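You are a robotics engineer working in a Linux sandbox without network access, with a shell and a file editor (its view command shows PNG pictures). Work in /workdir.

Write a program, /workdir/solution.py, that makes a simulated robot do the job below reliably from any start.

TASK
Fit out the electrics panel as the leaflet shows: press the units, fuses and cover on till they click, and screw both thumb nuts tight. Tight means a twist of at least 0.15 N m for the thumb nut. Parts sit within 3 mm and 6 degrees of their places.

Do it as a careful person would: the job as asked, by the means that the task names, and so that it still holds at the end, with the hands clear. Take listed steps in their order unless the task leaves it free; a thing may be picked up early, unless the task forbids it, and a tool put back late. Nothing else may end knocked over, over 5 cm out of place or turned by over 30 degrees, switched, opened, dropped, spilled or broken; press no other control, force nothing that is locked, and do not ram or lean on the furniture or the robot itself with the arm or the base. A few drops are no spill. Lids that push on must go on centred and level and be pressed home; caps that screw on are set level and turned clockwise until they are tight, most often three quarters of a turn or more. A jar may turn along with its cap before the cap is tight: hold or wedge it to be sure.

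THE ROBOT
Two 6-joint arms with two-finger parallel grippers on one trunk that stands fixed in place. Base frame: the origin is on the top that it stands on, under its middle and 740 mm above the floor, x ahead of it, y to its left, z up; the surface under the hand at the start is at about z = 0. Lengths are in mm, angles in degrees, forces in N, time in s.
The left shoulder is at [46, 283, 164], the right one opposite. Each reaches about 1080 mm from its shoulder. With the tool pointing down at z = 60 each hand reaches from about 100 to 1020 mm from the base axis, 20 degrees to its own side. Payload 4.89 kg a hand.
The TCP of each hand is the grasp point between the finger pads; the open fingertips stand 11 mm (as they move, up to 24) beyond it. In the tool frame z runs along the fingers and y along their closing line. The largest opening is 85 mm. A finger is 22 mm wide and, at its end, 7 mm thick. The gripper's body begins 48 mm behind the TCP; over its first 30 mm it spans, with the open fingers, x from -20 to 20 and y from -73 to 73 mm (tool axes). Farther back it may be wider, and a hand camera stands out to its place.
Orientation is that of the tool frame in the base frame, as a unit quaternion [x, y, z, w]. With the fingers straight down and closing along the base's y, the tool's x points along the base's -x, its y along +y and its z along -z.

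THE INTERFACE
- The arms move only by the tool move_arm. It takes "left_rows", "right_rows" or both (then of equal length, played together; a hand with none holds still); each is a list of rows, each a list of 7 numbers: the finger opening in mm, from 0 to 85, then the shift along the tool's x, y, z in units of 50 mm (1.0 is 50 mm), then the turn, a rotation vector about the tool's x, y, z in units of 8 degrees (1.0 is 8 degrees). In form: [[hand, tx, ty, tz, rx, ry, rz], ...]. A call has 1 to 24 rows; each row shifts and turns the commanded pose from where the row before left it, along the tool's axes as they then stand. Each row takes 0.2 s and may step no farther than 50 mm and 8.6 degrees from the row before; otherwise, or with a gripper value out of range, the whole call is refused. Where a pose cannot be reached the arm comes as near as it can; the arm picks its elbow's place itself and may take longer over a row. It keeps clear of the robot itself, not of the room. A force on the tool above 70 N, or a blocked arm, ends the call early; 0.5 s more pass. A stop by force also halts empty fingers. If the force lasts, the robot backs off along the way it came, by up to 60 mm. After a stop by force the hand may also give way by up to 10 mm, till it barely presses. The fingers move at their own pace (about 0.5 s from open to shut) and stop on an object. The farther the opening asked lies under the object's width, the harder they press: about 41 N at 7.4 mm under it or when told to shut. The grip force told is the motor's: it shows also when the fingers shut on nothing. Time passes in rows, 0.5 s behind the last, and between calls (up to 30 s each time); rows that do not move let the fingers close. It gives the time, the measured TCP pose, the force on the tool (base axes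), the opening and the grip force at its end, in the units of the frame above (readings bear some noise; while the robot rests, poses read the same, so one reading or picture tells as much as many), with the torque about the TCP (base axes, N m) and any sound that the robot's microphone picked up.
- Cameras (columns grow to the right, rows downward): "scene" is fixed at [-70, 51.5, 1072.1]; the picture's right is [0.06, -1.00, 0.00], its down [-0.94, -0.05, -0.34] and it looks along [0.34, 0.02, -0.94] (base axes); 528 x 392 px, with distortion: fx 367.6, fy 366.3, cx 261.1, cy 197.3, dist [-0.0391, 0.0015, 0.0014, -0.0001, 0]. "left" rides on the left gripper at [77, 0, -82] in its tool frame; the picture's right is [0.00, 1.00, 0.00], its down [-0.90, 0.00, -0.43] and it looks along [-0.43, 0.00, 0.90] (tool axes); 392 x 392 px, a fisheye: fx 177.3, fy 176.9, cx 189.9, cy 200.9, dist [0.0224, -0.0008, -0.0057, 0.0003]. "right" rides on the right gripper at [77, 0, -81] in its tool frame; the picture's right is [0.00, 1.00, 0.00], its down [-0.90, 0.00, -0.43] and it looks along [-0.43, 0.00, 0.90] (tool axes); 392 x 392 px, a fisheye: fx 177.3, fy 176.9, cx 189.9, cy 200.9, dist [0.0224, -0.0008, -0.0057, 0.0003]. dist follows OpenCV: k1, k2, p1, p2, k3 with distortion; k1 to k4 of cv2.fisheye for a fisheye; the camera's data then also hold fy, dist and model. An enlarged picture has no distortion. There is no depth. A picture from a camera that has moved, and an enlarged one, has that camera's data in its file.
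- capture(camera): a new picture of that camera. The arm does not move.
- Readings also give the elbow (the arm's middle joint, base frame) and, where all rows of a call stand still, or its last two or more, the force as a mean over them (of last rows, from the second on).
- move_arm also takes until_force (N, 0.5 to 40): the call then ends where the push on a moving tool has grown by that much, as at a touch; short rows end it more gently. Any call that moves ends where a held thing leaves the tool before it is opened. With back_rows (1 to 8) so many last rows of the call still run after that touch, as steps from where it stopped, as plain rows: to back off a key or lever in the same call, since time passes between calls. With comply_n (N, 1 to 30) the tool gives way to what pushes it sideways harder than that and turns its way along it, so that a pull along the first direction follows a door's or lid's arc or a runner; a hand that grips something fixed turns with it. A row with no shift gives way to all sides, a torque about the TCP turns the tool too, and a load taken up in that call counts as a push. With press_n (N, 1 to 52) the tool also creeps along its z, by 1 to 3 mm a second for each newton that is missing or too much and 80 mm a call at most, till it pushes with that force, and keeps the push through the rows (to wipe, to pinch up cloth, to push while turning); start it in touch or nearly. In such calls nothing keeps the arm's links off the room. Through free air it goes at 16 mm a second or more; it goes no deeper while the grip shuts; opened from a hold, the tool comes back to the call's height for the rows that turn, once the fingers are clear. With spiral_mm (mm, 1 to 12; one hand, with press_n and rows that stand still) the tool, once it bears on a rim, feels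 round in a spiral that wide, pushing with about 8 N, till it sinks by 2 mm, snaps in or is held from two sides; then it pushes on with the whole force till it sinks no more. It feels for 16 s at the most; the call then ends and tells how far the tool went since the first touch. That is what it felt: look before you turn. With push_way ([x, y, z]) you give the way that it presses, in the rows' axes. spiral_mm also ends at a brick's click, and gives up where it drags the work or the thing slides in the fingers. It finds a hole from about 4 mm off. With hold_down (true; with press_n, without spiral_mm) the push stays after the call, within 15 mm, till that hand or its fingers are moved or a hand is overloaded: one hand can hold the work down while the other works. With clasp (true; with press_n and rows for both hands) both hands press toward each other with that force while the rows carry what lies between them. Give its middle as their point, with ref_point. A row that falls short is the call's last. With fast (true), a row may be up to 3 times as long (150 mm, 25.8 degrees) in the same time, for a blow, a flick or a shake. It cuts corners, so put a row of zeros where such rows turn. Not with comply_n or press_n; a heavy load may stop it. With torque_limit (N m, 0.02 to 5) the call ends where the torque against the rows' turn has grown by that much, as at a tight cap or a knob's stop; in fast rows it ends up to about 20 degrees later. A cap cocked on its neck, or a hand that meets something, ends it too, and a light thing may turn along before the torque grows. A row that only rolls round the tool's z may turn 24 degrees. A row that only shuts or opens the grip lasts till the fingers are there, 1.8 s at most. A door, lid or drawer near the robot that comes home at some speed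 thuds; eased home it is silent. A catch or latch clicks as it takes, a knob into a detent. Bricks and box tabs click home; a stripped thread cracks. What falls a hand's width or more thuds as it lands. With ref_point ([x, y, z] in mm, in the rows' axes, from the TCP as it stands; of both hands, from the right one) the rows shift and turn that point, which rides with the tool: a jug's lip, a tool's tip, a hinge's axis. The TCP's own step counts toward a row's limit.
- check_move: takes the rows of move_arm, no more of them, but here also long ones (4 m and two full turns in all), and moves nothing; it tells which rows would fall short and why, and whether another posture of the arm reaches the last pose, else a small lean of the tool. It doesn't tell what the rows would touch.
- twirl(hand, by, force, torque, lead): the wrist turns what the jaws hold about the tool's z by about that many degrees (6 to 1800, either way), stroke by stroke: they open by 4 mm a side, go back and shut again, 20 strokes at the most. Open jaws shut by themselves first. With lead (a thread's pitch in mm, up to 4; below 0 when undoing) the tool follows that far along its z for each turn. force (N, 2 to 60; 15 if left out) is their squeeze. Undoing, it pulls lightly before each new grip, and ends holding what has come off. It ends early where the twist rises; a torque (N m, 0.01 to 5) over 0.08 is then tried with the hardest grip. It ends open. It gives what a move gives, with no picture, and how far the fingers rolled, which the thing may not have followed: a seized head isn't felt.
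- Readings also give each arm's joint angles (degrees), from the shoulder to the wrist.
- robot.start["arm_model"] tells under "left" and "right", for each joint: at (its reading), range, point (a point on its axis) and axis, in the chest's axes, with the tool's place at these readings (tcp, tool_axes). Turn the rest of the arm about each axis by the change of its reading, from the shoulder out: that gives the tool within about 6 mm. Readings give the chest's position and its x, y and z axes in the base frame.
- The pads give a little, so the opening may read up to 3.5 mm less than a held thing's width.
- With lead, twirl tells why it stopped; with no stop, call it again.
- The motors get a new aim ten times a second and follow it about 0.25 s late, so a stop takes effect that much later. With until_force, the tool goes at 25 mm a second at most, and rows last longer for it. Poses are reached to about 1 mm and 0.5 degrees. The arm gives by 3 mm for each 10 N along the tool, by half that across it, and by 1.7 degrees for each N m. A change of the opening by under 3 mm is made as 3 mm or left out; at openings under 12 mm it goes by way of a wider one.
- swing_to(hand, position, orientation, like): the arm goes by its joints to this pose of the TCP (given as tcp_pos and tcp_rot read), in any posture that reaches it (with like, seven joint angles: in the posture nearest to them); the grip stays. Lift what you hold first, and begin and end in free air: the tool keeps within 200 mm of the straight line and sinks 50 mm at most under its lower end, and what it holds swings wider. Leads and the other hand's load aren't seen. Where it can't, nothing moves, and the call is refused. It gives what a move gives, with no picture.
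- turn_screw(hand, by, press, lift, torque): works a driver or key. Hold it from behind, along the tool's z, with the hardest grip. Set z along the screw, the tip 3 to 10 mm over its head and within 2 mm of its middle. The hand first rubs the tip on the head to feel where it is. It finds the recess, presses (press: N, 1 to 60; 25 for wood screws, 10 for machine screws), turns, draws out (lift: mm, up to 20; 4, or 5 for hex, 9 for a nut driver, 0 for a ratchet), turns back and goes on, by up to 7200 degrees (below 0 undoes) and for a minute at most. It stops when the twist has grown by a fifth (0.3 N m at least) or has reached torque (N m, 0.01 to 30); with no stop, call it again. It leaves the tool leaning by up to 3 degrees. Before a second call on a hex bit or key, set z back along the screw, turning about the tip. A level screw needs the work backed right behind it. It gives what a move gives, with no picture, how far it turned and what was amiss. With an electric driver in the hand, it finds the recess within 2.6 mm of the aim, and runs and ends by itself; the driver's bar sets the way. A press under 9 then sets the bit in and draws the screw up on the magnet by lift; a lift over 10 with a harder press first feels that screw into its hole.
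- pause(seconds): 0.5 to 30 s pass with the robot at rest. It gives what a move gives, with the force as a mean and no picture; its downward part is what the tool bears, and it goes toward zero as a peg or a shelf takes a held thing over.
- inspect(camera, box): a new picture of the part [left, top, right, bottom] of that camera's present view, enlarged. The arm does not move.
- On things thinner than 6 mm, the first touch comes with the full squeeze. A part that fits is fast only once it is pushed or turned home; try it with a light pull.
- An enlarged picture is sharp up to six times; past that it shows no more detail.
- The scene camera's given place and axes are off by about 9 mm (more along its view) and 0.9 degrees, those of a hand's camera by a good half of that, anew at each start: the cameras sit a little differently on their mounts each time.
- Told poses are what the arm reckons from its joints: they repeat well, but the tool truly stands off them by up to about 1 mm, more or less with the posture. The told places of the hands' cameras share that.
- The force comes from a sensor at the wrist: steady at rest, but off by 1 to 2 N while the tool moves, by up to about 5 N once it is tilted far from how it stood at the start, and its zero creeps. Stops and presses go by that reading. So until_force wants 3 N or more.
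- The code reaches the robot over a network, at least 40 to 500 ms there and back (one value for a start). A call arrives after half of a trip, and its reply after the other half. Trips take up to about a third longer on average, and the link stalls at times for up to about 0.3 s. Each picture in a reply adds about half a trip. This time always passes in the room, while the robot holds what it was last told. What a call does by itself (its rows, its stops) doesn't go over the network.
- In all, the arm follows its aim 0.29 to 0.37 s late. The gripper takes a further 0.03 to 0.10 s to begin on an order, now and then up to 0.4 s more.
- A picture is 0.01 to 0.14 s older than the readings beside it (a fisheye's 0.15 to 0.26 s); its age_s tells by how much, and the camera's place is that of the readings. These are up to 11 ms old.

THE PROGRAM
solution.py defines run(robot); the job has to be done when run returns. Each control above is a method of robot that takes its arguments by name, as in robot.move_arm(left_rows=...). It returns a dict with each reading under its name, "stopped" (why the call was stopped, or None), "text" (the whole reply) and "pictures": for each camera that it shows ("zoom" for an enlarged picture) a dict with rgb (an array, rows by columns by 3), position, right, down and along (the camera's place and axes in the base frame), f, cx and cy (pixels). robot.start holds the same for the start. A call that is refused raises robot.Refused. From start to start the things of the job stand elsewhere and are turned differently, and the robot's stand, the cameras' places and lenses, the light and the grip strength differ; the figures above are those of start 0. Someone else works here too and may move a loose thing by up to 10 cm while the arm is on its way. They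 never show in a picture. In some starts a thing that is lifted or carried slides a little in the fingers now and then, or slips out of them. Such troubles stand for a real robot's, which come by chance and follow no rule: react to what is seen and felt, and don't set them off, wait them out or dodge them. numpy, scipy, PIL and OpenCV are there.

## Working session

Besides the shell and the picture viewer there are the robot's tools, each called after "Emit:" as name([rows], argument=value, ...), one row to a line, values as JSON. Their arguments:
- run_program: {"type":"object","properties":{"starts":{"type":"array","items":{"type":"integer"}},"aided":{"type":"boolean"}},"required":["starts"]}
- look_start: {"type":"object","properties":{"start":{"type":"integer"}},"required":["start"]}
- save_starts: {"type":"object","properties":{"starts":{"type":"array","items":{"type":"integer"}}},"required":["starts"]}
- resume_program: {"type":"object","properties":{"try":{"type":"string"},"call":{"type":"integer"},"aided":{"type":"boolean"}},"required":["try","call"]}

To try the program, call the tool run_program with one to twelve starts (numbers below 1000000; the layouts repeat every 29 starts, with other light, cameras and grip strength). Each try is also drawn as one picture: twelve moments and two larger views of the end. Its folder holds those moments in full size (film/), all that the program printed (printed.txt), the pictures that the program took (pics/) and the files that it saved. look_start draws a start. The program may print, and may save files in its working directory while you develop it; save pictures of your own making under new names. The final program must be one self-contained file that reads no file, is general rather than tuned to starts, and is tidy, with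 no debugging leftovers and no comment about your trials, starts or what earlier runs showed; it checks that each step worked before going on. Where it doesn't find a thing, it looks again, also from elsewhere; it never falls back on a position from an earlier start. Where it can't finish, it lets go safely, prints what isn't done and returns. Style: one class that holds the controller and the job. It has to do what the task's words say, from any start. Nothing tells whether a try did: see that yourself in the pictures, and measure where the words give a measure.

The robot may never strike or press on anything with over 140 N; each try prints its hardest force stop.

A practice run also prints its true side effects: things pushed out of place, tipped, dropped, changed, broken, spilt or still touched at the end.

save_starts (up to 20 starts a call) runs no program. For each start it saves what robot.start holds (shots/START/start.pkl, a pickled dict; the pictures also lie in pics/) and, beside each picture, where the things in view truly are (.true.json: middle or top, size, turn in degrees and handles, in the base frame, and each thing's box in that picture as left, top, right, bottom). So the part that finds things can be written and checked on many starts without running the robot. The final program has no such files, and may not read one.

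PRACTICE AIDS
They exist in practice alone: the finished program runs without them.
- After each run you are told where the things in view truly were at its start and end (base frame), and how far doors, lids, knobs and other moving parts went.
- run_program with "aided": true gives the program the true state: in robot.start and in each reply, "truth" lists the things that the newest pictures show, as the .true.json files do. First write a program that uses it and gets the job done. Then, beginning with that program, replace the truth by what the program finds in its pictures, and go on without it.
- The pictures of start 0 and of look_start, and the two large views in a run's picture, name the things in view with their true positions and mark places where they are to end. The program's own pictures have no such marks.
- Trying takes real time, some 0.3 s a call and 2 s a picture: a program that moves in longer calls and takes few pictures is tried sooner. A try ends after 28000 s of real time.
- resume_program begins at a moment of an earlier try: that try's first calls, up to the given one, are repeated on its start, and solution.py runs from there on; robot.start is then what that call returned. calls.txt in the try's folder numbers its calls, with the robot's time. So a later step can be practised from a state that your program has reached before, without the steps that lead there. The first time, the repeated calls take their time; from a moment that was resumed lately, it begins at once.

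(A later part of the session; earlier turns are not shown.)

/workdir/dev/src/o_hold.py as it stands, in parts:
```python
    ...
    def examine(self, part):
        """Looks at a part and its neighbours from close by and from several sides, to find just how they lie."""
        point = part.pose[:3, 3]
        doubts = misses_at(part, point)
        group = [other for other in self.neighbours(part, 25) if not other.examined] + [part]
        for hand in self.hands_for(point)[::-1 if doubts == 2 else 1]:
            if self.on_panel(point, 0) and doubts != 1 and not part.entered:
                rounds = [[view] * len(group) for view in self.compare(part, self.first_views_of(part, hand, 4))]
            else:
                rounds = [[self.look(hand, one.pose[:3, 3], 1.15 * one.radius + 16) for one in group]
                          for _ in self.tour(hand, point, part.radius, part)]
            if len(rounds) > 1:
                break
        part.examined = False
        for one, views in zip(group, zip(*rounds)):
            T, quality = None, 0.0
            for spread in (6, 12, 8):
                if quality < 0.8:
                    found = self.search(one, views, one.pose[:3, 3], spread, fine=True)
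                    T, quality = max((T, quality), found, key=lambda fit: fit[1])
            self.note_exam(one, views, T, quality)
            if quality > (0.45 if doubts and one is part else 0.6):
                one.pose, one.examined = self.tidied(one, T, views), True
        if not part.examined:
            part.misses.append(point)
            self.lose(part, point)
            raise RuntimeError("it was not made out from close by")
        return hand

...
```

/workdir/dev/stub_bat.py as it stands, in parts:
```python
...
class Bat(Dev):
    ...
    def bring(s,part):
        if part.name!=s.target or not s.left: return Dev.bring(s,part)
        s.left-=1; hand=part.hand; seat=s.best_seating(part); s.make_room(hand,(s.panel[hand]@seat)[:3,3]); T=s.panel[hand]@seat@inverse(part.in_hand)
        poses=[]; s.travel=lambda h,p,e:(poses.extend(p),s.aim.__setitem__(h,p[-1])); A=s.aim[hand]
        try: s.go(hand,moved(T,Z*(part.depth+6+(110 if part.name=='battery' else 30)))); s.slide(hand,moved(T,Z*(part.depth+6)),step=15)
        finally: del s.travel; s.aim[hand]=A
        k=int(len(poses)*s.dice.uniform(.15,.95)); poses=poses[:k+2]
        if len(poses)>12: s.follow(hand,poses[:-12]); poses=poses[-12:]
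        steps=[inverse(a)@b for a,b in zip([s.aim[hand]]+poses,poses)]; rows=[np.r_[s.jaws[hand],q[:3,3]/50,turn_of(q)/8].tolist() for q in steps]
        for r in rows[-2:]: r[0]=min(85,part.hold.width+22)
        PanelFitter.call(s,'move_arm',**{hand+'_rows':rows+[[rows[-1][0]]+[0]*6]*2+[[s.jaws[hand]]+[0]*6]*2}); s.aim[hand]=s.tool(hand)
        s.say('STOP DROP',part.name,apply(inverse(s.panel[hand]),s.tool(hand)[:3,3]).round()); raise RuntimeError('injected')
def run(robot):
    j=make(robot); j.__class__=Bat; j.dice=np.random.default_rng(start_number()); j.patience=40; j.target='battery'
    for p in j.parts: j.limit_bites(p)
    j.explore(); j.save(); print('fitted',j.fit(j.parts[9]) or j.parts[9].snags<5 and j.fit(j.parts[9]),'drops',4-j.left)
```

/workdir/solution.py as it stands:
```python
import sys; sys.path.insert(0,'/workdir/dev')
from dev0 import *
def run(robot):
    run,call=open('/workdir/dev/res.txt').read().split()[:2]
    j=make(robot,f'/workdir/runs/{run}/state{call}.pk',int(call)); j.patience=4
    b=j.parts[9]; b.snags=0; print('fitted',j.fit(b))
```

```bash
cd /workdir/dev; sed -i "s/j.patience=40/j.patience=12/; s/print('fitted',j.fit(j.parts\[9\]) or j.parts\[9\].snags<5 and j.fit(j.parts\[9\])/print('fitted',j.fit(j.parts[9]) or j.parts[9].snags<3 and j.fit(j.parts[9])/; s/left=4/left=3/; s/4-j.left/3-j.left/; s/uniform(.15,.95)/uniform(.4,.95)/" stub_bat.py; cp stub_bat.py ../solution.py
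```

```text
(no output)
```

Emit:
run_program(starts=[1,8,20,27,14,5], aided=true)

```text
start 1: the program ran to its end; ended at 1177 s after 505 calls; force stops 0; side effects: none; picture: runs/072_start1/film.png
truly, at the start (base frame, mm): bike battery middle [476.0, 347.0, 58.0], turned -16.0 degrees; battery clamp bar middle [348.0, 317.0, 26.0], turned -90.0 degrees; thumb nut middle [174.0, 57.0, 7.0], turned 81.0 degrees; thumb nut middle [234.0, 170.0, 19.0], turned -23.0 degrees; red blade fuse middle [276.0, 411.0, 15.0], turned 130.0 degrees; blue blade fuse middle [174.0, 229.0, 3.0], turned -9.0 degrees; yellow blade fuse middle [226.0, 130.0, 15.0], turned -115.0 degrees; green blade fuse middle [136.0, 317.0, 3.0], turned 159.0 degrees; fuse cover middle [203.0, -144.0, 25.0], turned -9.0 degrees; ignition unit middle [398.0, -176.0, 38.0], turned -81.0 degrees; finned regulator middle [494.0, -256.0, 25.0], turned 171.0 degrees; starter relay middle [332.0, -212.0, 26.0], turned 151.0 degrees; flasher can middle [328.0, -307.0, 27.0], turned 39.0 degrees; electrics leaflet middle [627.0, 58.0, 133.0], turned -91.0 degrees; electrics panel middle [363.0, 55.0, 76.0], turned -90.0 degrees; electrics board middle [343.0, 55.0, 11.0], turned -90.0 degrees
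truly, at the end (base frame, mm): bike battery middle [531.0, 135.0, 42.0], turned -90.0 degrees; battery clamp bar middle [348.0, 317.0, 26.0], turned -90.0 degrees; thumb nut middle [174.0, 57.0, 7.0], turned 81.0 degrees; thumb nut middle [234.0, 170.0, 19.0], turned -23.0 degrees; red blade fuse middle [275.0, 412.0, 15.0], turned 130.0 degrees; blue blade fuse middle [174.0, 229.0, 3.0], turned -9.0 degrees; yellow blade fuse middle [226.0, 130.0, 15.0], turned -115.0 degrees; green blade fuse middle [136.0, 317.0, 3.0], turned 159.0 degrees; fuse cover middle [203.0, -144.0, 25.0], turned -9.0 degrees; ignition unit middle [398.0, -176.0, 38.0], turned -81.0 degrees; finned regulator middle [494.0, -256.0, 25.0], turned 171.0 degrees; starter relay middle [332.0, -212.0, 26.0], turned 161.0 degrees; flasher can middle [327.0, -305.0, 27.0], turned 123.0 degrees; electrics leaflet middle [654.0, 53.0, 133.0], turned -90.0 degrees; electrics panel middle [363.0, 55.0, 76.0], turned -90.0 degrees; electrics board middle [343.0, 55.0, 11.0], turned -90.0 degrees
battery: injected
battery: injected
battery: injected
battery: it was not made out from close by
fitted False drops 3

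start 8: the program ran to its end; ended at 873 s after 334 calls; force stops 0; side effects: none; picture: runs/072_start8/film.png
truly, at the start (base frame, mm): bike battery middle [467.0, 304.0, 58.0], turned 23.0 degrees; battery clamp bar middle [348.0, 217.0, 26.0], turned -90.0 degrees; thumb nut middle [295.0, 342.0, 7.0], turned 169.0 degrees; thumb nut middle [165.0, 250.0, 7.0], turned 95.0 degrees; red blade fuse middle [178.0, -57.0, 3.0], turned -67.0 degrees; blue blade fuse middle [138.0, 247.0, 3.0], turned -76.0 degrees; yellow blade fuse middle [255.0, 319.0, 15.0], turned 98.0 degrees; green blade fuse middle [270.0, 197.0, 15.0], turned 140.0 degrees; fuse cover middle [233.0, -310.0, 25.0], turned -90.0 degrees; ignition unit middle [465.0, -304.0, 38.0], turned -46.0 degrees; finned regulator middle [433.0, -415.0, 25.0], turned 139.0 degrees; starter relay middle [343.0, -270.0, 32.0], turned -90.0 degrees; flasher can middle [389.0, -316.0, 27.0], turned 49.0 degrees; electrics leaflet middle [620.0, -29.0, 133.0], turned -91.0 degrees; electrics panel middle [363.0, -45.0, 76.0], turned -90.0 degrees; electrics board middle [343.0, -45.0, 11.0], turned -90.0 degrees
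truly, at the end (base frame, mm): bike battery middle [512.0, -22.0, 43.0], turned 180.0 degrees; battery clamp bar middle [347.0, 217.0, 26.0], turned -90.0 degrees; thumb nut middle [295.0, 342.0, 7.0], turned 169.0 degrees; thumb nut middle [165.0, 250.0, 7.0], turned 95.0 degrees; red blade fuse middle [177.0, -57.0, 3.0], turned -67.0 degrees; blue blade fuse middle [138.0, 247.0, 3.0], turned -76.0 degrees; yellow blade fuse middle [254.0, 320.0, 15.0], turned 98.0 degrees; green blade fuse middle [269.0, 197.0, 15.0], turned 140.0 degrees; ignition unit middle [464.0, -304.0, 38.0], turned -46.0 degrees; starter relay middle [342.0, -270.0, 32.0], turned -90.0 degrees; flasher can middle [388.0, -316.0, 27.0], turned 49.0 degrees; electrics leaflet middle [654.0, -36.0, 133.0], turned -90.0 degrees; electrics panel middle [362.0, -45.0, 76.0], turned -90.0 degrees; electrics board middle [342.0, -45.0, 11.0], turned -90.0 degrees; blue work shirt middle [364.0, 497.0, 48.0], its own corners (two of the hem, then the upper outer ends) [[355.0, 591.0, 8.0], [384.0, 487.0, 6.0], [233.0, 575.0, 16.0], [424.0, 567.0, 5.0]], the middle of its top edge [333.0, 385.0, 8.0], 12% lying open; orange washing basket middle [342.0, 489.0, 43.0], turned -89.0 degrees
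battery: injected
fitted False drops 1

start 20: the program crashed; ended at 2956 s after 1301 calls; force stops 0; side effects: el battery was dropped, not set down; picture: runs/072_start20/film.png
truly, at the start (base frame, mm): bike battery middle [423.0, 237.0, 58.0], turned 56.0 degrees; battery clamp bar middle [348.0, 217.0, 26.0], turned -90.0 degrees; thumb nut middle [253.0, 138.0, 19.0], turned -43.0 degrees; thumb nut middle [219.0, -27.0, 19.0], turned -100.0 degrees; red blade fuse middle [128.0, 263.0, 3.0], turned 133.0 degrees; blue blade fuse middle [178.0, -45.0, 3.0], turned -71.0 degrees; yellow blade fuse middle [157.0, 298.0, 3.0], turned 95.0 degrees; green blade fuse middle [212.0, 97.0, 15.0], turned 162.0 degrees; fuse cover middle [124.0, -209.0, 13.0], turned 35.0 degrees; ignition unit middle [468.0, -316.0, 24.0], turned 75.0 degrees; finned regulator middle [394.0, -327.0, 25.0], turned -73.0 degrees; starter relay middle [388.0, -256.0, 26.0], turned 31.0 degrees; flasher can middle [342.0, -475.0, 15.0], turned -54.0 degrees; electrics leaflet middle [628.0, -74.0, 133.0], turned -89.0 degrees; electrics panel middle [363.0, -45.0, 76.0], turned -90.0 degrees; electrics board middle [343.0, -45.0, 11.0], turned -90.0 degrees
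truly, at the end (base frame, mm): bike battery middle [424.0, 457.0, 52.0], turned -171.0 degrees; battery clamp bar middle [348.0, 217.0, 26.0], turned -90.0 degrees; thumb nut middle [253.0, 138.0, 19.0], turned -42.0 degrees; thumb nut middle [219.0, -27.0, 19.0], turned -100.0 degrees; red blade fuse middle [128.0, 263.0, 3.0], turned 133.0 degrees; blue blade fuse middle [178.0, -46.0, 3.0], turned -71.0 degrees; yellow blade fuse middle [157.0, 298.0, 3.0], turned 95.0 degrees; green blade fuse middle [212.0, 97.0, 15.0], turned 163.0 degrees; fuse cover middle [124.0, -209.0, 13.0], turned 35.0 degrees; ignition unit middle [468.0, -316.0, 24.0], turned 75.0 degrees; finned regulator middle [394.0, -327.0, 25.0], turned -73.0 degrees; starter relay middle [387.0, -256.0, 26.0], turned 31.0 degrees; flasher can middle [342.0, -475.0, 15.0], turned -54.0 degrees; electrics panel middle [363.0, -45.0, 76.0], turned -90.0 degrees; electrics board middle [343.0, -45.0, 11.0], turned -90.0 degrees; orange washing basket middle [336.0, 479.0, 43.0], turned -85.0 degrees
battery: injected
battery: injected
battery: injected
battery: it is nowhere to be seen
battery: it is nowhere to be seen
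battery: it is nowhere to be seen
battery: it is nowhere to be seen
battery: it is nowhere to be seen
battery: it is nowhere to be seen
battery: it is nowhere to be seen
battery: it is nowhere to be seen
battery: it is nowhere to be seen
battery: it is nowhere to be seen
too many troubles

start 27: the program ran to its end; ended at 1100 s after 533 calls; force stops 0; side effects: el battery was dropped, not set down; picture: runs/072_start27/film.png
truly, at the start (base frame, mm): bike battery middle [490.0, 267.0, 58.0], turned 48.0 degrees; battery clamp bar middle [348.0, 217.0, 26.0], turned -90.0 degrees; thumb nut middle [192.0, 80.0, 19.0], turned -116.0 degrees; thumb nut middle [137.0, 269.0, 7.0], turned -167.0 degrees; red blade fuse middle [178.0, -1.0, 3.0], turned 65.0 degrees; yellow blade fuse middle [176.0, 118.0, 3.0], turned -91.0 degrees; green blade fuse middle [225.0, 316.0, 15.0], turned 94.0 degrees; fuse cover middle [154.0, -206.0, 19.0], turned -115.0 degrees; ignition unit middle [513.0, -316.0, 20.0], turned 90.0 degrees; finned regulator middle [438.0, -365.0, 35.0], turned -90.0 degrees; starter relay middle [343.0, -229.0, 26.0], turned -26.0 degrees; flasher can middle [337.0, -546.0, 15.0], turned -108.0 degrees; electrics leaflet middle [624.0, -49.0, 133.0], turned -91.0 degrees; electrics panel middle [363.0, -45.0, 76.0], turned -90.0 degrees; electrics board middle [343.0, -45.0, 11.0], turned -90.0 degrees; blue work shirt middle [491.0, 477.0, 48.0], its own corners (two of the hem, then the upper outer ends) [[489.0, 572.0, 8.0], [509.0, 465.0, 6.0], [366.0, 566.0, 16.0], [555.0, 542.0, 5.0]], the middle of its top edge [450.0, 369.0, 8.0], 12% lying open
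truly, at the end (base frame, mm): bike battery middle [414.0, 11.0, 78.0], turned -90.0 degrees; battery clamp bar middle [348.0, 217.0, 26.0], turned -90.0 degrees; thumb nut middle [192.0, 80.0, 19.0], turned -116.0 degrees; thumb nut middle [137.0, 269.0, 7.0], turned -167.0 degrees; red blade fuse middle [178.0, -1.0, 3.0], turned 65.0 degrees; blue blade fuse middle [109.0, -15.0, 3.0], turned 164.0 degrees; yellow blade fuse middle [176.0, 118.0, 3.0], turned -91.0 degrees; green blade fuse middle [225.0, 316.0, 15.0], turned 94.0 degrees; fuse cover middle [154.0, -206.0, 19.0], turned -114.0 degrees; ignition unit middle [513.0, -316.0, 20.0], turned 90.0 degrees; finned regulator middle [438.0, -365.0, 35.0], turned -90.0 degrees; starter relay middle [344.0, -229.0, 26.0], turned -31.0 degrees; flasher can middle [337.0, -546.0, 15.0], turned -108.0 degrees; electrics panel middle [363.0, -45.0, 76.0], turned -90.0 degrees; electrics board middle [343.0, -45.0, 11.0], turned -90.0 degrees; electrics leaflet middle [624.0, -49.0, 133.0], turned -91.0 degrees
battery: injected
battery: injected
battery: injected
fitted True drops 3

start 14: the program crashed; ended at 980 s after 450 calls; force stops 5, the hardest at 87 N; side effects: el battery is still touched; picture: runs/072_start14/film.png
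truly, at the start (base frame, mm): bike battery middle [441.0, 276.0, 58.0], turned 84.0 degrees; battery clamp bar middle [348.0, 217.0, 26.0], turned -90.0 degrees; thumb nut middle [217.0, 69.0, 19.0], turned 28.0 degrees; thumb nut middle [204.0, 335.0, 10.0], turned 19.0 degrees; red blade fuse middle [142.0, 293.0, 3.0], turned -151.0 degrees; blue blade fuse middle [158.0, 368.0, 3.0], turned 75.0 degrees; yellow blade fuse middle [221.0, -131.0, 15.0], turned 39.0 degrees; green blade fuse middle [131.0, 49.0, 3.0], turned 118.0 degrees; fuse cover middle [128.0, -201.0, 13.0], turned -54.0 degrees; ignition unit middle [481.0, -312.0, 24.0], turned 166.0 degrees; finned regulator middle [357.0, -435.0, 18.0], turned 170.0 degrees; starter relay middle [368.0, -302.0, 26.0], turned 7.0 degrees; flasher can middle [374.0, -368.0, 27.0], turned -103.0 degrees; electrics leaflet middle [633.0, 13.0, 133.0], turned -90.0 degrees; electrics panel middle [363.0, -45.0, 76.0], turned -90.0 degrees; electrics board middle [343.0, -45.0, 11.0], turned -90.0 degrees
truly, at the end (base frame, mm): bike battery middle [418.0, 4.0, 153.0], turned -89.0 degrees; battery clamp bar middle [348.0, 196.0, 26.0], turned -90.0 degrees; thumb nut middle [216.0, 49.0, 19.0], turned 28.0 degrees; thumb nut middle [204.0, 328.0, 7.0], turned 22.0 degrees; red blade fuse middle [142.0, 293.0, 3.0], turned -151.0 degrees; blue blade fuse middle [158.0, 368.0, 3.0], turned 75.0 degrees; yellow blade fuse middle [220.0, -151.0, 15.0], turned 38.0 degrees; green blade fuse middle [131.0, 49.0, 3.0], turned 118.0 degrees; fuse cover middle [128.0, -201.0, 13.0], turned -54.0 degrees; ignition unit middle [478.0, -334.0, 24.0], turned 165.0 degrees; finned regulator middle [355.0, -452.0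, 18.0], turned 180.0 degrees; starter relay middle [365.0, -323.0, 26.0], turned 5.0 degrees; flasher can middle [369.0, -390.0, 27.0], turned 175.0 degrees; electrics panel middle [362.0, -67.0, 76.0], turned -90.0 degrees; electrics board middle [342.0, -67.0, 11.0], turned -90.0 degrees; electrics leaflet middle [633.0, 13.0, 133.0], turned -90.0 degrees
battery: injected
battery: the fingers did not shut on it
battery: the fingers did not shut on it
battery: injected
battery: injected
battery: it did not go in
battery: it did not go in
battery: the left hand was stopped: stopped in row 9 (left hand): the force on the tool passed its limit at 87 N (the readings are from after the stop); the commanded pose is now the measured one
battery: the left hand was stopped: stopped in row 9 (left hand): the force on the tool passed its limit at 84 N (the readings are from after the stop); the commanded pose is now the measured one
battery: the right hand was stopped: stopped in row 2 (right hand): the force on the tool passed its limit at 79 N (the readings are from after the stop); the commanded pose is now the measured one
battery: the right hand was stopped: stopped in row 2 (right hand): the force on the tool passed its limit at 80 N (the readings are from after the stop); the commanded pose is now the measured one
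battery: the right hand was stopped: stopped in row 3 (right hand): the held thing left the tool; the commanded pose is now the measured one
battery: the right hand was stopped: stopped in row 9 (right hand): the force on the tool passed its limit at 80 N (the readings are from after the stop); the commanded pose is now the measured one
too many troubles

start 5: the program ran to its end; ended at 540 s after 280 calls; force stops 0; side effects: none; picture: runs/072_start5/film.png
truly, at the start (base frame, mm): bike battery middle [473.0, 344.0, 58.0], turned -164.0 degrees; battery clamp bar middle [348.0, 317.0, 26.0], turned -90.0 degrees; thumb nut middle [163.0, 68.0, 7.0], turned 171.0 degrees; thumb nut middle [260.0, 361.0, 19.0], turned -5.0 degrees; red blade fuse middle [214.0, 130.0, 15.0], turned 170.0 degrees; blue blade fuse middle [124.0, 273.0, 3.0], turned -107.0 degrees; yellow blade fuse middle [220.0, 89.0, 15.0], turned 53.0 degrees; green blade fuse middle [163.0, 0.0, 3.0], turned 115.0 degrees; fuse cover middle [142.0, -113.0, 19.0], turned 177.0 degrees; ignition unit middle [508.0, -148.0, 21.0], turned -90.0 degrees; finned regulator middle [521.0, -255.0, 18.0], turned -67.0 degrees; starter relay middle [393.0, -166.0, 26.0], turned 50.0 degrees; flasher can middle [457.0, -444.0, 15.0], turned -90.0 degrees; electrics leaflet middle [619.0, 44.0, 133.0], turned -88.0 degrees; blue work shirt middle [385.0, 565.0, 48.0], its own corners (two of the hem, then the upper outer ends) [[376.0, 659.0, 8.0], [404.0, 554.0, 6.0], [253.0, 643.0, 16.0], [444.0, 635.0, 5.0]], the middle of its top edge [353.0, 453.0, 8.0], 12% lying open; orange washing basket middle [362.0, 556.0, 43.0], turned -90.0 degrees
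truly, at the end (base frame, mm): bike battery middle [414.0, 110.0, 78.0], turned -90.0 degrees; battery clamp bar middle [348.0, 317.0, 26.0], turned -90.0 degrees; thumb nut middle [163.0, 68.0, 7.0], turned 171.0 degrees; thumb nut middle [260.0, 361.0, 19.0], turned -5.0 degrees; red blade fuse middle [214.0, 130.0, 15.0], turned 170.0 degrees; blue blade fuse middle [124.0, 273.0, 3.0], turned -107.0 degrees; yellow blade fuse middle [220.0, 89.0, 15.0], turned 53.0 degrees; green blade fuse middle [163.0, 0.0, 3.0], turned 115.0 degrees; fuse cover middle [142.0, -113.0, 19.0], turned 177.0 degrees; ignition unit middle [508.0, -148.0, 21.0], turned -90.0 degrees; finned regulator middle [521.0, -255.0, 18.0], turned -68.0 degrees; starter relay middle [393.0, -166.0, 26.0], turned 51.0 degrees; flasher can middle [457.0, -444.0, 15.0], turned -90.0 degrees; electrics panel middle [363.0, 55.0, 76.0], turned -90.0 degrees; electrics board middle [343.0, 55.0, 11.0], turned -90.0 degrees; electrics leaflet middle [619.0, 44.0, 133.0], turned -88.0 degrees
battery: injected
battery: injected
battery: injected
battery: it did not go in
fitted True drops 3
```

```bash
cd /workdir/runs; for d in 072_*; do echo == $d; grep "DROP\|exam battery\|\] raise \|\] drag \|TROUBLE\|STOP\|sits" $d/log.txt | grep -v injected | sed 's/err \[[^]]*\]//; s/RuntimeError//; s/|.*//' | cut -c1-110 | head -30; done
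```

```text
== 072_start1
[71 119s] exam battery left q0.94 [477. 346.  58.]  tilt 0.5/0 v1
[86 141s] STOP DROP battery [ 50.  55. 228.]
[126 231s] exam battery left q0.81 [415. 114.  88.]  tilt 12.4/12 v5
[141 261s] STOP DROP battery [ 51.  55. 148.]
[181 348s] exam battery left q0.84 [417. 109.  78.]  tilt 5.1/0 v9
[196] STOP moved electrics leaflet [627.0, 58.0, 133.0] [639.0, 57.0, 133.0]
[196 379s] STOP DROP battery [ 51.  54. 209.]
[232 461s] exam battery left q0.69 [540. 122.  50.]  tilt 145.5/145 v12
[232 461s] drag left [546.9 118.5 124.9] [  0.   0. -10.] [-5.  59.8  0.   0.  -0.  22. ]
[238] STOP moved electrics leaflet [639.0, 57.0, 133.0] [640.0, 57.0, 133.0]
[239] STOP moved electrics leaflet [640.0, 57.0, 133.0] [654.0, 55.0, 133.0]
[249 511s] exam battery left q0.20 [525. 141.  54.]  tilt 151.6/121 v13
[249 511s] TROUBLE ('it was not made out from close by') 
[286 595s] exam battery left q0.68 [532. 134.  43.]  tilt 121.6/121 v14
[286 595s] drag left [537.2 136.1 102.5] [  0.   0. -10.] [2.9 8.5 0.  0.  0.  0. ]
[303 637s] exam battery left q0.70 [532. 134.  42.]  tilt 119.5/121 v15
[303 637s] drag left [541.  134.6 103.7] [ 2.4  0.3 -9.7] [9.  0.3 0.  0.  0.  0. ]
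[319 678s] exam battery left q0.73 [532. 133.  42.]  tilt 119.4/121 v16
[319 678s] drag left [537.1 132.7  99.8] [  0.   0. -10.] [12.9 15.3  0.   0.   0.   0. ]
[335 721s] exam battery left q0.71 [532. 134.  42.]  tilt 119.5/121 v17
[335 721s] drag left [536.9 138.8 102.5] [  0.   0. -10.] [  4.4 -19.5   0.    0.    0.    0. ]
[348] STOP moved electrics leaflet [654.0, 55.0, 133.0] [657.0, 55.0, 135.0]
[350] STOP moved electrics leaflet [657.0, 55.0, 135.0] [654.0, 54.0, 133.0]
[353 763s] exam battery left q0.72 [531. 134.  43.]  tilt 121.9/121 v18
[353 763s] drag left [540.7 133.7 107.9] [  0.   0. -10.] [ 7.4 -5.1  0.   0.   0.   0. ]
[368] STOP moved electrics leaflet [654.0, 54.0, 133.0] [656.0, 54.0, 135.0]
[370] STOP moved electrics leaflet [656.0, 54.0, 135.0] [654.0, 54.0, 133.0]
[372 813s] exam battery left q0.71 [531. 134.  43.]  tilt 122.0/121 v19
[372 813s] drag left [533.8 136.6 102.3] [  0.   0. -10.] [ 3.3 -8.4  0.   0.   0.   0. ]
[387] STOP moved electrics leaflet [654.0, 54.0, 133.0] [657.0, 54.0, 135.0]
== 072_start14
[75 152s] exam battery left q0.98 [442. 276.  58.]  tilt 0.1/0 v1
[90 180s] STOP DROP battery [ 50.  55. 210.]
[129 272s] exam battery left q0.83 [416.   8.  80.]  tilt 6.8/0 v5
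[142 299s] TROUBLE ('the fingers did not shut on it') 
[152 314s] exam battery left q0.84 [419.   7.  82.]  tilt 11.5/0 v8
[165 339s] TROUBLE ('the fingers did not shut on it') 
[176 362s] exam battery left q1.01 [414.  10.  78.]  tilt 0.4/0 v11
[191 394s] STOP DROP battery [ 51.  53. 195.]
[230 489s] exam battery left q0.95 [413.  10.  78.]  tilt 0.5/0 v15
[246 524s] STOP DROP battery [ 50.  51. 159.]
[284 609s] exam battery right q0.90 [416.   9.  79.]  tilt 4.4/0 v19
[300] STOP moved electrics board [343.0, -45.0, 11.0] [342.0, -67.0, 11.0]
[317 677s] TROUBLE ('it did not go in') 
[333 719s] TROUBLE ('it did not go in') 
[349 756s] exam battery right q0.85 [190. -65.  69.]  tilt 89.9/90 v26
[381 824s] STOP stopped in row 9 (left hand): the force on the tool passed its limit at 87 N (the readings are
[381 824s] TROUBLE ('the left hand was stopped: stopped in row 9 (left hand): the force on the tool passed its
[383 828s] STOP stopped in row 9 (left hand): the force on the tool passed its limit at 84 N (the readings are
[383 828s] TROUBLE ('the left hand was stopped: stopped in row 9 (left hand): the force on the tool passed its
[402 880s] exam battery right q0.96 [ 292. -302.   58.]  tilt 0.3/0 v32
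[419 916s] STOP stopped in row 2 (right hand): the force on the tool passed its limit at 79 N (the readings ar
[419 916s] TROUBLE ('the right hand was stopped: stopped in row 2 (right hand): the force on the tool passed i
[422 922s] STOP stopped in row 2 (right hand): the force on the tool passed its limit at 80 N (the readings ar
[422 922s] TROUBLE ('the right hand was stopped: stopped in row 2 (right hand): the force on the tool passed i
[427 934s] STOP stopped in row 3 (right hand): the held thing left the tool; the commanded pose is now the mea
[427 934s] TROUBLE ('the right hand was stopped: stopped in row 3 (right hand): the held thing left the tool; 
[434 946s] exam battery right q0.91 [161. -35.  55.]  tilt 9.6/9 v35
[450 980s] STOP stopped in row 9 (right hand): the force on the tool passed its limit at 80 N (the readings ar
[450 980s] TROUBLE ('the right hand was stopped: stopped in row 9 (right hand): the force on the tool passed i
== 072_start20
[76 149s] exam battery left q1.01 [423. 238.  58.]  tilt 0.2/0 v2
[92 185s] STOP DROP battery [ 69. 123. 288.]
[130 284s] exam battery left q0.88 [605. 266.  43.]  tilt 170.3/170 v5
[163] STOP moved electrics leaflet [628.0, -74.0, 133.0] [645.0, -73.0, 133.0]
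[163 357s] STOP DROP battery [ 51.  55. 252.]
[199 446s] exam battery right q0.80 [504. -60.  36.]  tilt 107.8/108 v11
[199 446s] drag right [498.5 -64.4  89.8] [  0.   0. -10.] [7.1 5.5 0.  0.  0.  0. ]
[216 497s] exam battery right q0.75 [509. -58.  32.]  tilt 102.2/103 v12
[216 497s] drag right [498.3 -59.5  83.4] [-2.4 -0.2 -9.7] [  0. 250.   0.   0.   0.   0.]
[238 583s] exam battery left q0.80 [517. 187.  32.]  tilt 101.5/102 v13
[238 583s] raise left [571.7 232.4  27.9] [-3.3  0.  -9.4] [  0.1  -0.3   8.   40.   15.  -72.1   1.9  25.8]
[285 704s] exam battery left q0.99 [446. 189.  58.]  tilt 0.4/0 v14
[300 734s] STOP DROP battery [ -8. 470. 623.]
[305] STOP moved orange washing basket [307.0, 481.0, 43.0] [336.0, 479.0, 43.0]
[420 962s] TROUBLE ('it is nowhere to be seen') 
[480 1115s] TROUBLE ('it is nowhere to be seen') 
[594 1370s] TROUBLE ('it is nowhere to be seen') 
[712 1628s] TROUBLE ('it is nowhere to be seen') 
[771 1781s] TROUBLE ('it is nowhere to be seen') 
[885 2033s] TROUBLE ('it is nowhere to be seen') 
[1000 2286s] TROUBLE ('it is nowhere to be seen') 
[1058 2432s] TROUBLE ('it is nowhere to be seen') 
[1179 2690s] TROUBLE ('it is nowhere to be seen') 
[1301 2955s] TROUBLE ('it is nowhere to be seen') 
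== 072_start27
[73 126s] exam battery left q0.99 [492. 268.  58.]  tilt 0.3/0 v1
[89 158s] STOP DROP battery [ 49.  54. 262.]
[129 242s] exam battery left q0.91 [355.  17.  74.]  tilt 95.1/95 v5
[129 242s] drag left [360.   10.5 123.1] [  0.   0. -10.] [-10.6  17.    0.    0.    0.    0. ]
[149 291s] exam battery left q0.90 [347.  31.  73.]  tilt 95.0/95 v7
[149 291s] raise right [280.9   4.1  68.9] [ 2.2 -0.4 -9.7] [-2.8 -4.1  8.  20.  15.   3.1 24.8 18. ]
[202 413s] exam battery left q0.94 [343.  72.  66.]  tilt 72.8/74 v9
[202 413s] raise left [286.1  26.   82. ] [ 1.3 -0.1 -9.9] [ -1.9  -3.9  25.    0.   15.    9.2 -25.1  23.7]
[251 526s] exam battery left q0.93 [313.  50.  69.]  tilt 89.6/90 v11
[251 526s] raise left [253.8  95.7 101.2] [ 4.2  0.1 -9.1] [ 0.2 -1.6 25.  20.  15.  43.3  0.9 13.6]
[298 630s] exam battery left q0.92 [316.  50.  69.]  tilt 89.8/90 v13
[298 630s] raise left [264.1  98.8  71.7] [ 1.4  0.  -9.9] [  0.5  -1.7   8.   80.   15.   42.5 -26.6  13.6]
[349 742s] exam battery left q0.96 [318.  28.  69.]  tilt 90.2/90 v15
[349 742s] raise left [261.3 -15.2  71.2] [ 1.4 -0.  -9.9] [  0.8  -0.9   8.   20.   12.9  96.2 -17.9  30.2]
[397 845s] exam battery right q1.07 [394.  15.  99.]  tilt 0.3/0 v17
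[411 863s] STOP DROP battery [ 50.  55. 188.]
[451 947s] exam battery left q1.03 [415.  10.  76.]  tilt 0.5/0 v21
[466 976s] STOP DROP battery [ 51.  55. 215.]
[505 1057s] exam battery left q1.07 [402.  15.  96.]  tilt 17.9/18 v25
[533 1100s] sits battery left b0.66 [-0.2 -1.6 -0.3] [-0.   0.5  0.2]  tilt 0.5/0 v30
== 072_start5
[71 123s] exam battery left q0.97 [473. 343.  58.]  tilt 0.1/0 v1
[86 146s] STOP DROP battery [ 51.  54. 181.]
[128 232s] exam battery left q1.03 [412. 109.  77.]  tilt 0.8/0 v5
[143 262s] STOP DROP battery [ 49.  56. 152.]
[182 344s] exam battery left q0.95 [415. 109.  78.]  tilt 2.3/0 v9
[197 373s] STOP DROP battery [ 50.  55. 181.]
[235 455s] exam battery left q0.94 [416. 110.  77.]  tilt 5.0/0 v13
[263 517s] TROUBLE ('it did not go in') 
[280 540s] sits battery left b0.70 [ 1.1 -0.6 -0.5] [-0.1  0.2  0. ]  tilt 0.2/0 v20
== 072_start8
[72 146s] exam battery left q0.98 [468. 304.  57.]  tilt 0.2/0 v1
[87] STOP moved electrics leaflet [620.0, -29.0, 133.0] [654.0, -36.0, 133.0]
[87 172s] STOP DROP battery [ 61.  69. 321.]
[123 262s] exam battery right q0.73 [513. -23.  42.]  tilt 89.0/90 v4
[123 262s] drag right [513.1 -35.3  91.3] [  0.   0. -10.] [ 11.2 199.7   0.    0.    0.    0. ]
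[140 311s] exam battery right q0.72 [513. -23.  43.]  tilt 89.3/90 v5
[140 311s] drag right [507.5 -28.2  90.9] [  0.   0. -10.] [ 7.  94.7  0.   0.   0.   0. ]
[156 359s] exam battery right q0.74 [513. -23.  42.]  tilt 89.0/90 v6
[156 359s] drag left [509.5 -28.1  91. ] [  0.   0. -10.] [  8.4 149.8   0.    0.    0.    0. ]
[176 432s] exam battery right q0.69 [513. -23.  42.]  tilt 90.3/90 v7
[176 432s] drag right [514.4 -38.8  91.2] [  0.   0. -10.] [ 3.4 94.9  0.   0.   0.   0. ]
[192 478s] exam battery right q0.74 [513. -24.  42.]  tilt 88.8/90 v8
[192 478s] drag right [510.6 -29.8  90.9] [  0.   0. -10.] [ 8.  94.7  0.   0.   0.   0. ]
[209 530s] exam battery right q0.70 [513. -23.  42.]  tilt 90.1/90 v9
[209 530s] drag right [512.3 -29.3  90.9] [  0.   0. -10.] [ 5.7 94.8  0.   0.   0.   0. ]
[225 570s] exam battery right q0.73 [513. -23.  42.]  tilt 88.8/90 v10
[225 570s] drag right [512.4 -33.8  91.5] [  0.   0. -10.] [  0.9 250.    0.    0.    0.    0. ]
[241 612s] exam battery right q0.72 [513. -22.  43.]  tilt 89.4/90 v11
[241 612s] drag right [510.5 -30.5  91.8] [  0.   0. -10.] [ 11.2 199.7   0.    0.    0.    0. ]
[258 663s] exam battery right q0.72 [513. -23.  42.]  tilt 88.8/90 v12
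[258 663s] drag right [509.1 -35.4  90.3] [  0.   0. -10.] [  8.4 149.8   0.    0.    0.    0. ]
[265] STOP moved electrics board [343.0, -45.0, 11.0] [342.0, -45.0, 11.0]
[275 705s] exam battery right q0.74 [514. -23.  42.]  tilt 88.7/90 v13
[275 705s] drag right [510.2 -27.   90.1] [  0.   0. -10.] [  8.4 149.8   0.    0.    0.    0. ]
[292 750s] exam battery right q0.75 [514. -23.  42.]  tilt 88.8/90 v14
[292 750s] drag right [516.3 -30.5  90.6] [  0.   0. -10.] [ 6.3 94.8  0.   0.   0.   0. ]
[309 795s] exam battery right q0.73 [513. -23.  42.]  tilt 88.6/90 v15
[309 795s] drag right [513.2 -29.1  90.9] [  0.   0. -10.] [ 11.2 199.7   0.    0.    0.    0. ]
[325 840s] exam battery right q0.69 [513. -22.  41.]  tilt 89.4/90 v16
[325 840s] drag right [511.4 -28.8  90. ] [  0.   0. -10.] [ 9.3 94.5  0.   0.   0.   0. ]
```

```bash
cd /workdir/runs; sed -n '/^\[284 /,/^\[336 /p' 072_start14/log.txt | grep -v "saved" | cut -c1-175 | head -24; sed -n '285,302p' 072_start14/calls.txt | tr '\n' ';'; echo; sed -n 137,215p ../dev/src/m_move.py
```

```text
[284 609s] compared 4 cmp18
[284 609s] exam battery right q0.90 [416.   9.  79.] err [ 2.3 -0.7  0.8] tilt 4.4/0 v19
[284 609s] redness 0.88198704 -0.8773534
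[287 615s] plan right True -0.32 46 [ 0.  0. 41.] [  0.7  -0.3 -10. ] 379
[289 616s] pre battery right b0.52 [-0.9 -1.1  0. ] [-0.  -0.  -0.7] err [3.5 0.3 0.9] tilt 4.4/0 v20
[292 622s] close_on off [ 0.2  0.2  0.7 -0.3 -0.  -0.2] F [-0.3 -0.3 -0.8] M [0.03, -0.04, 0.03] op 60.1 []
[297 627s] held battery right b0.50 [-8.8 -0.4 -4.3] [ -0.4 -11.6   1.1] err [4.  9.2 5.5] tilt 10.7/1 v21
[300] STOP moved electrics board [343.0, -45.0, 11.0] [342.0, -67.0, 11.0]
[303 638s] held battery right b0.07 [-0.   0.1 -0.1] [ 0.1 -0.3 -0.1] err [ 2.5 24.3 -8.4] tilt 1.7/64 v22
[304 638s] panel b0.00 [0. 0. 0.] [0. 0. 0.] v23
[306 644s] miss [0.5 2.2 2.1]
[307 645s] miss [ 1.  -0.2  0.4]
[308 646s] miss [ 1.1 -0.6  0.2]
[309 647s] miss [ 1.1 -0.5 -0.2]
[310 648s] miss [0.9 0.3 0. ]
[311 649s] miss [ 0.9  0.2 -0.2]
[313 654s] felt off [ 2.2 -0.2 15.2 -0.2  1.3 -0.6] F [ 0.1 -0.2 -7. ] M [0.17, -0.05, 0.02] op 47.6 ['the force on the tool changed by as much as was asked']
[314 671s] pressed off [ 1.9 -1.3 15.7 -0.2  1.   0.9] F [-0.5 -0.   0.9] M [0.19, -0.2, 0.06] op 47.3 ['the right tool went since the first touch: [-0.2, -1.5, 0.6]']
[316 674s] pulled off [ 2.3 -2.3 18.3 -0.3  1.4 -0.2] F [ 0.5 -0.6 -8.2] M [0.22, -0.13, 0.02] op 47.3 []
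[317 677s] TROUBLE RuntimeError('it did not go in') | advance insert 
[323 685s] held battery right b0.06 [ 0.1  0.3 -0.1] [ 0.2 -0.6 -0.2] err [  3.7  25.2 -11.8] tilt 0.9/67 v24
[324 685s] panel b0.00 [ 0.  0. -0.] [-0.  0.  0.] v25
[327 692s] miss [ 1.5 -1.5  2.4]
[328 693s] miss [-0.1 -0.1  0. ]
285 613.0 s move_arm;286 614.6 s move_arm;287 614.8 s check_move;288 616.1 s move_arm;289 616.4 s inspect;290 618.1 s move_arm;291 620.2 s move_arm;292 621.7 s move_arm;293 623.1 s move_arm;294 624.4 s move_arm;295 626.0 s move_arm;296 627.3 s move_arm;297 627.6 s inspect;298 631.5 s move_arm;299 634.4 s move_arm;300 635.7 s move_arm;301 637.0 s move_arm;302 638.4 s move_arm;
    def route(self, hand, goal):
        """Joint angles along a clear way to the goal that keeps above all loose things; None if none is found."""
        ends = np.array([self.joints(hand), goal])
        around = self.load_balls(hand), self.obstacles(), self.joints(OTHER[hand])
        rooms, tools = self.room(hand, ends, *around), arm_links(hand, ends)[0]

        def clear(joints, wanted):
            places = arm_links(hand, joints)[0][:, :3, 3]
            away = places[:, None] - tools[:, :3, 3]
            margin = (rooms - 2 + np.linalg.norm(away, axis=2) * wanted / 180).min(1).clip(None, wanted)
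            high = (places[:, 2] > TRAVEL_HEIGHT - 15) | (np.linalg.norm(away[..., :2], axis=2).min(1) < 15)
            steady = wrist_reach(joints) > min(LEAST_REACH, wrist_reach(ends[0])) - 5
            return high & steady & (self.room(hand, joints, *around) >= margin)

        def leg(a, b):
            return np.linspace(a, b, int(np.abs((b - a) * JOINT_SWING).max() / 12) + 2)

        raised = [solve_arm(hand, moved(T, Z * (height - T[2, 3])))
                  for T in tools for height in (TRAVEL_HEIGHT, 190, 250, 330, 450) if height > T[2, 3]]
        upright = [np.r_[bearing, STOWED[1:]] for bearing in (*ends[:, 0], RESTING[0])]
        known = np.array([*ends, *(q for q in raised if q is not None), *upright, RESTING])
        for count, wanted in ((0, 20), (200, 20), (300, 10)):
            shares = self.random.uniform(-0.3, 1.3, (count, 1)).clip(0, 1)
            detours = self.random.normal(0, 35, (count, 6)) * self.random.random((count, 1))
            extra = ends[0] + shares * (ends[1] - ends[0]) + detours
            nodes = np.vstack([known, extra.clip(*JOINT_RANGE.T)])
            nodes = np.vstack([ends, nodes[2:][clear(nodes, wanted)[2:]]])
            lengths = np.linalg.norm((nodes[:, None] - nodes) * JOINT_SWING, axis=2) + 40
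            checked = set()
            while len(checked) < 400:
                before = dijkstra(lengths, indices=1, return_predecessors=True)[1]
                path = [0]
                while path[-1] not in (1, -9999):
                    path.append(before[path[-1]])
                if path[-1] != 1:
                    break
                for a, b in set(zip(path, path[1:])) - checked:
                    checked.add((a, b))
                    way = leg(nodes[a], nodes[b])
                    if not all(clear(some, wanted).all() for some in (way[len(way) // 8 // 2::len(way) // 8 + 1], way)):
                        lengths[a, b] = lengths[b, a] = np.inf
                if np.isfinite(lengths[path[:-1], path[1:]]).all():
                    return np.vstack([leg(nodes[a], nodes[b]) for a, b in zip(path, path[1:])])
        return None

    def go(self, hand, T, opening=None, exact=4.0):
        """Takes the tool to T by a clear way. The fingers narrow before it, or widen after it."""
        if opening is not None and opening < self.jaws[hand]:
            self.grip(hand, opening)
        goal = solve_arm(hand, T)
        way = None if goal is None else self.route(hand, goal)
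        if way is None:
            raise RuntimeError(f"there is no clear way for the {hand} hand")
        poses, last = [], self.aim[hand]
        tools = list(arm_links(hand, way)[0][:-1]) + [T]
        for here, ahead in zip(tools, tools[1:]):
            if len(self.line(last, ahead)) > 1:
                poses += self.line(last, here)
                last = here
        self.travel(hand, poses + self.line(last, T), exact)
        if opening not in (None, self.jaws[hand]):
            self.grip(hand, opening)

    def park(self, hand, joints=RESTING):
        if np.abs(self.joints(hand) - joints).max() > 3:
            self.go(hand, arm_links(hand, joints)[0][0])

    def make_room(self, hand, point):
        """Takes the other arm out of the way of work at the point."""
        other = OTHER[hand]
        if np.linalg.norm(point[:2] - ARM_BASE[:2] * [1, SIDE[other]]) < 380:
            self.park(other, STOWED)
        elif self.joints(other)[0] < 100:
            self.park(other)

    # ------------------------------------------------------------------------
    # Pictures
    # ------------------------------------------------------------------------
```

```bash
cd /workdir/dev; ls; wc -l src/*; grep -n "info" src/o_hold.py
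```

```text
__pycache__
a.png
a.png.pk
b.png.pk
ba0.py
ba1.py
baskets.pk
build.py
c.png
cmpv.py
dev0.py
devutil.py
ed.py
gather.py
he0.pkl
kin.py
lastpics.py
lg.sh
lib0.py
lim.pk
lint.py
m0.png
m1.png
m2.png
m3.png
m4.png
mont.py
o1.txt
o2.txt
ov.py
panel.pkl
panelfit.py
putnet.py
res.txt
safe1.py
safe2.py
safe3.py
shapes0.py
sheet.py
src
src_bak1
src_bak2
src_bak3
stub.py
stub_bat.py
stub_bat0.py
stub_drop.py
stub_drop2.py
stub_explore.py
stub_gather.py
stub_res.py
t1.py
t_all.py
t_arb.py
t_bench.py
t_blob.py
t_c0.py
t_c1.py
t_c2.py
t_c3.py
t_c4.py
t_c5.py
t_c6.py
t_cal.py
t_cmp.py
t_cmp2.py
t_col0.py
t_cross.py
t_dims.py
t_drag3.py
t_drag4.py
t_ev.py
t_feat.py
t_fix.py
t_fix2.py
t_fix3.py
t_flip.py
t_fx.py
t_grip.py
t_grip2.py
t_guard.py
t_guard2.py
t_guard3.py
t_init.py
t_label.py
t_label3.py
t_leaf.py
t_leaf2.py
t_leaf3.py
t_light.py
t_map.py
t_mlp.py
t_one.py
t_ortho.py
t_pad.py
t_pic.py
t_plan.py
t_prof.py
t_q.py
t_q2.py
t_raise.py
t_raise2.py
t_search.py
t_show.py
t_show2.py
t_spot.py
t_spot2.py
t_stand.py
t_stud.py
t_train.py
t_train2.py
t_tray.py
t_tri.py
t_view.py
t_why.py
t_why2.py
tr.sh
truth.py
truth.txt
two.sh
wrap.py
x_arm.py
x_drag.py
x_rough.py
   295 src/a_geom.py
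   118 src/b_edge.py
   169 src/c_arm.py
   140 src/d_things.py
   228 src/e_regions.py
    80 src/f_grasp.py
   234 src/m_move.py
   335 src/n_look.py
   578 src/o_hold.py
   180 src/p_fit.py
    78 src/q_job.py
  2435 total
421:                        best = (total, Record(hand=hand, tools=tools, info=(total, worth, lean, lag, room, *difference(motions[-1] @ battery.pose, battery.pose)[:3])))
427:        self.say("raise", hand, T[:3, 3], T[:3, 2] * 10, np.array(plan.info))
```

```bash
cd /workdir/dev; cat src/q_job.py
```

```text
    # ------------------------------------------------------------------------
    # The job
    # ------------------------------------------------------------------------

    def advance(self, part):
        """Takes the part one step on from wherever it is."""
        held = self.held["left"] or self.held["right"]
        if held and (held is not part or part.snags > 1):
            self.put_down(held)
        elif part.pose is None:
            self.find_again(part)
        elif not held:
            seen_by = self.examine(part)
            part.fitted = part.entered and self.is_home(part, seen_by)
            if not part.fitted:
                self.pick(part, seen_by)
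        elif self.best_seating(part) is not None:
            if part.name == "flasher":
                self.measure_plug(part)
            self.insert(part)
        elif part.passes < 3 and (plan := self.plan_handover(part, -1.3 - 0.4 * part.picks)):
            self.hand_over(part, *plan)
        else:
            self.put_down(part)

    def fit(self, part):
        """Goes on with a part till it is fitted or the tries are used up."""
        self.say("-----", part.name)
        for _ in range(30):
            try:
                self.advance(part)
            except (RuntimeError, ValueError, np.linalg.LinAlgError) as trouble:
                print(f"{part.name}: {trouble}")
                self.trouble()
                part.snags += 1
                for held in filter(None, list(self.held.values())):
                    if not self.is_held(held):
                        self.lose(held, self.tool(held.hand)[:3, 3])
            self.save()
            if part.fitted or part.snags > 13:
                break
        return part.fitted

    def attempt(self, step, *arguments):
        """Tries a step up to three times. Tells whether it worked."""
        for _ in range(3):
            try:
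                step(*arguments)
                return True
            except (RuntimeError, ValueError, np.linalg.LinAlgError) as trouble:
                print(f"{step.__name__}: {trouble}")
                self.trouble()
        return False

    def finish(self):
        """Fits all parts in their order, then tightens the nuts by turns."""
        if all(part.fitted or self.fit(part) for part in self.parts):
            for nut, other in 4 * list(itertools.permutations(self.parts[-2:])):
                if not nut.tight:
                    self.attempt(self.tighten, nut, other)

    def do_job(self):
        for part in self.parts:
            self.limit_bites(part)
        if self.attempt(self.explore):
            self.save()
            self.finish()
        for held in filter(None, list(self.held.values())):
            self.attempt(self.put_down, held)
        for hand in sorted(HANDS, key=lambda hand: self.joints(hand)[0]):
            self.attempt(self.park, hand)
        left = [part.name for part in self.parts if not part.fitted or part.name == "thumb nut" and not part.tight]
        print("Not done: " + ", ".join(left) if left else "The panel is fitted out.")


def run(robot):
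    PanelFitter(robot).do_job()
```

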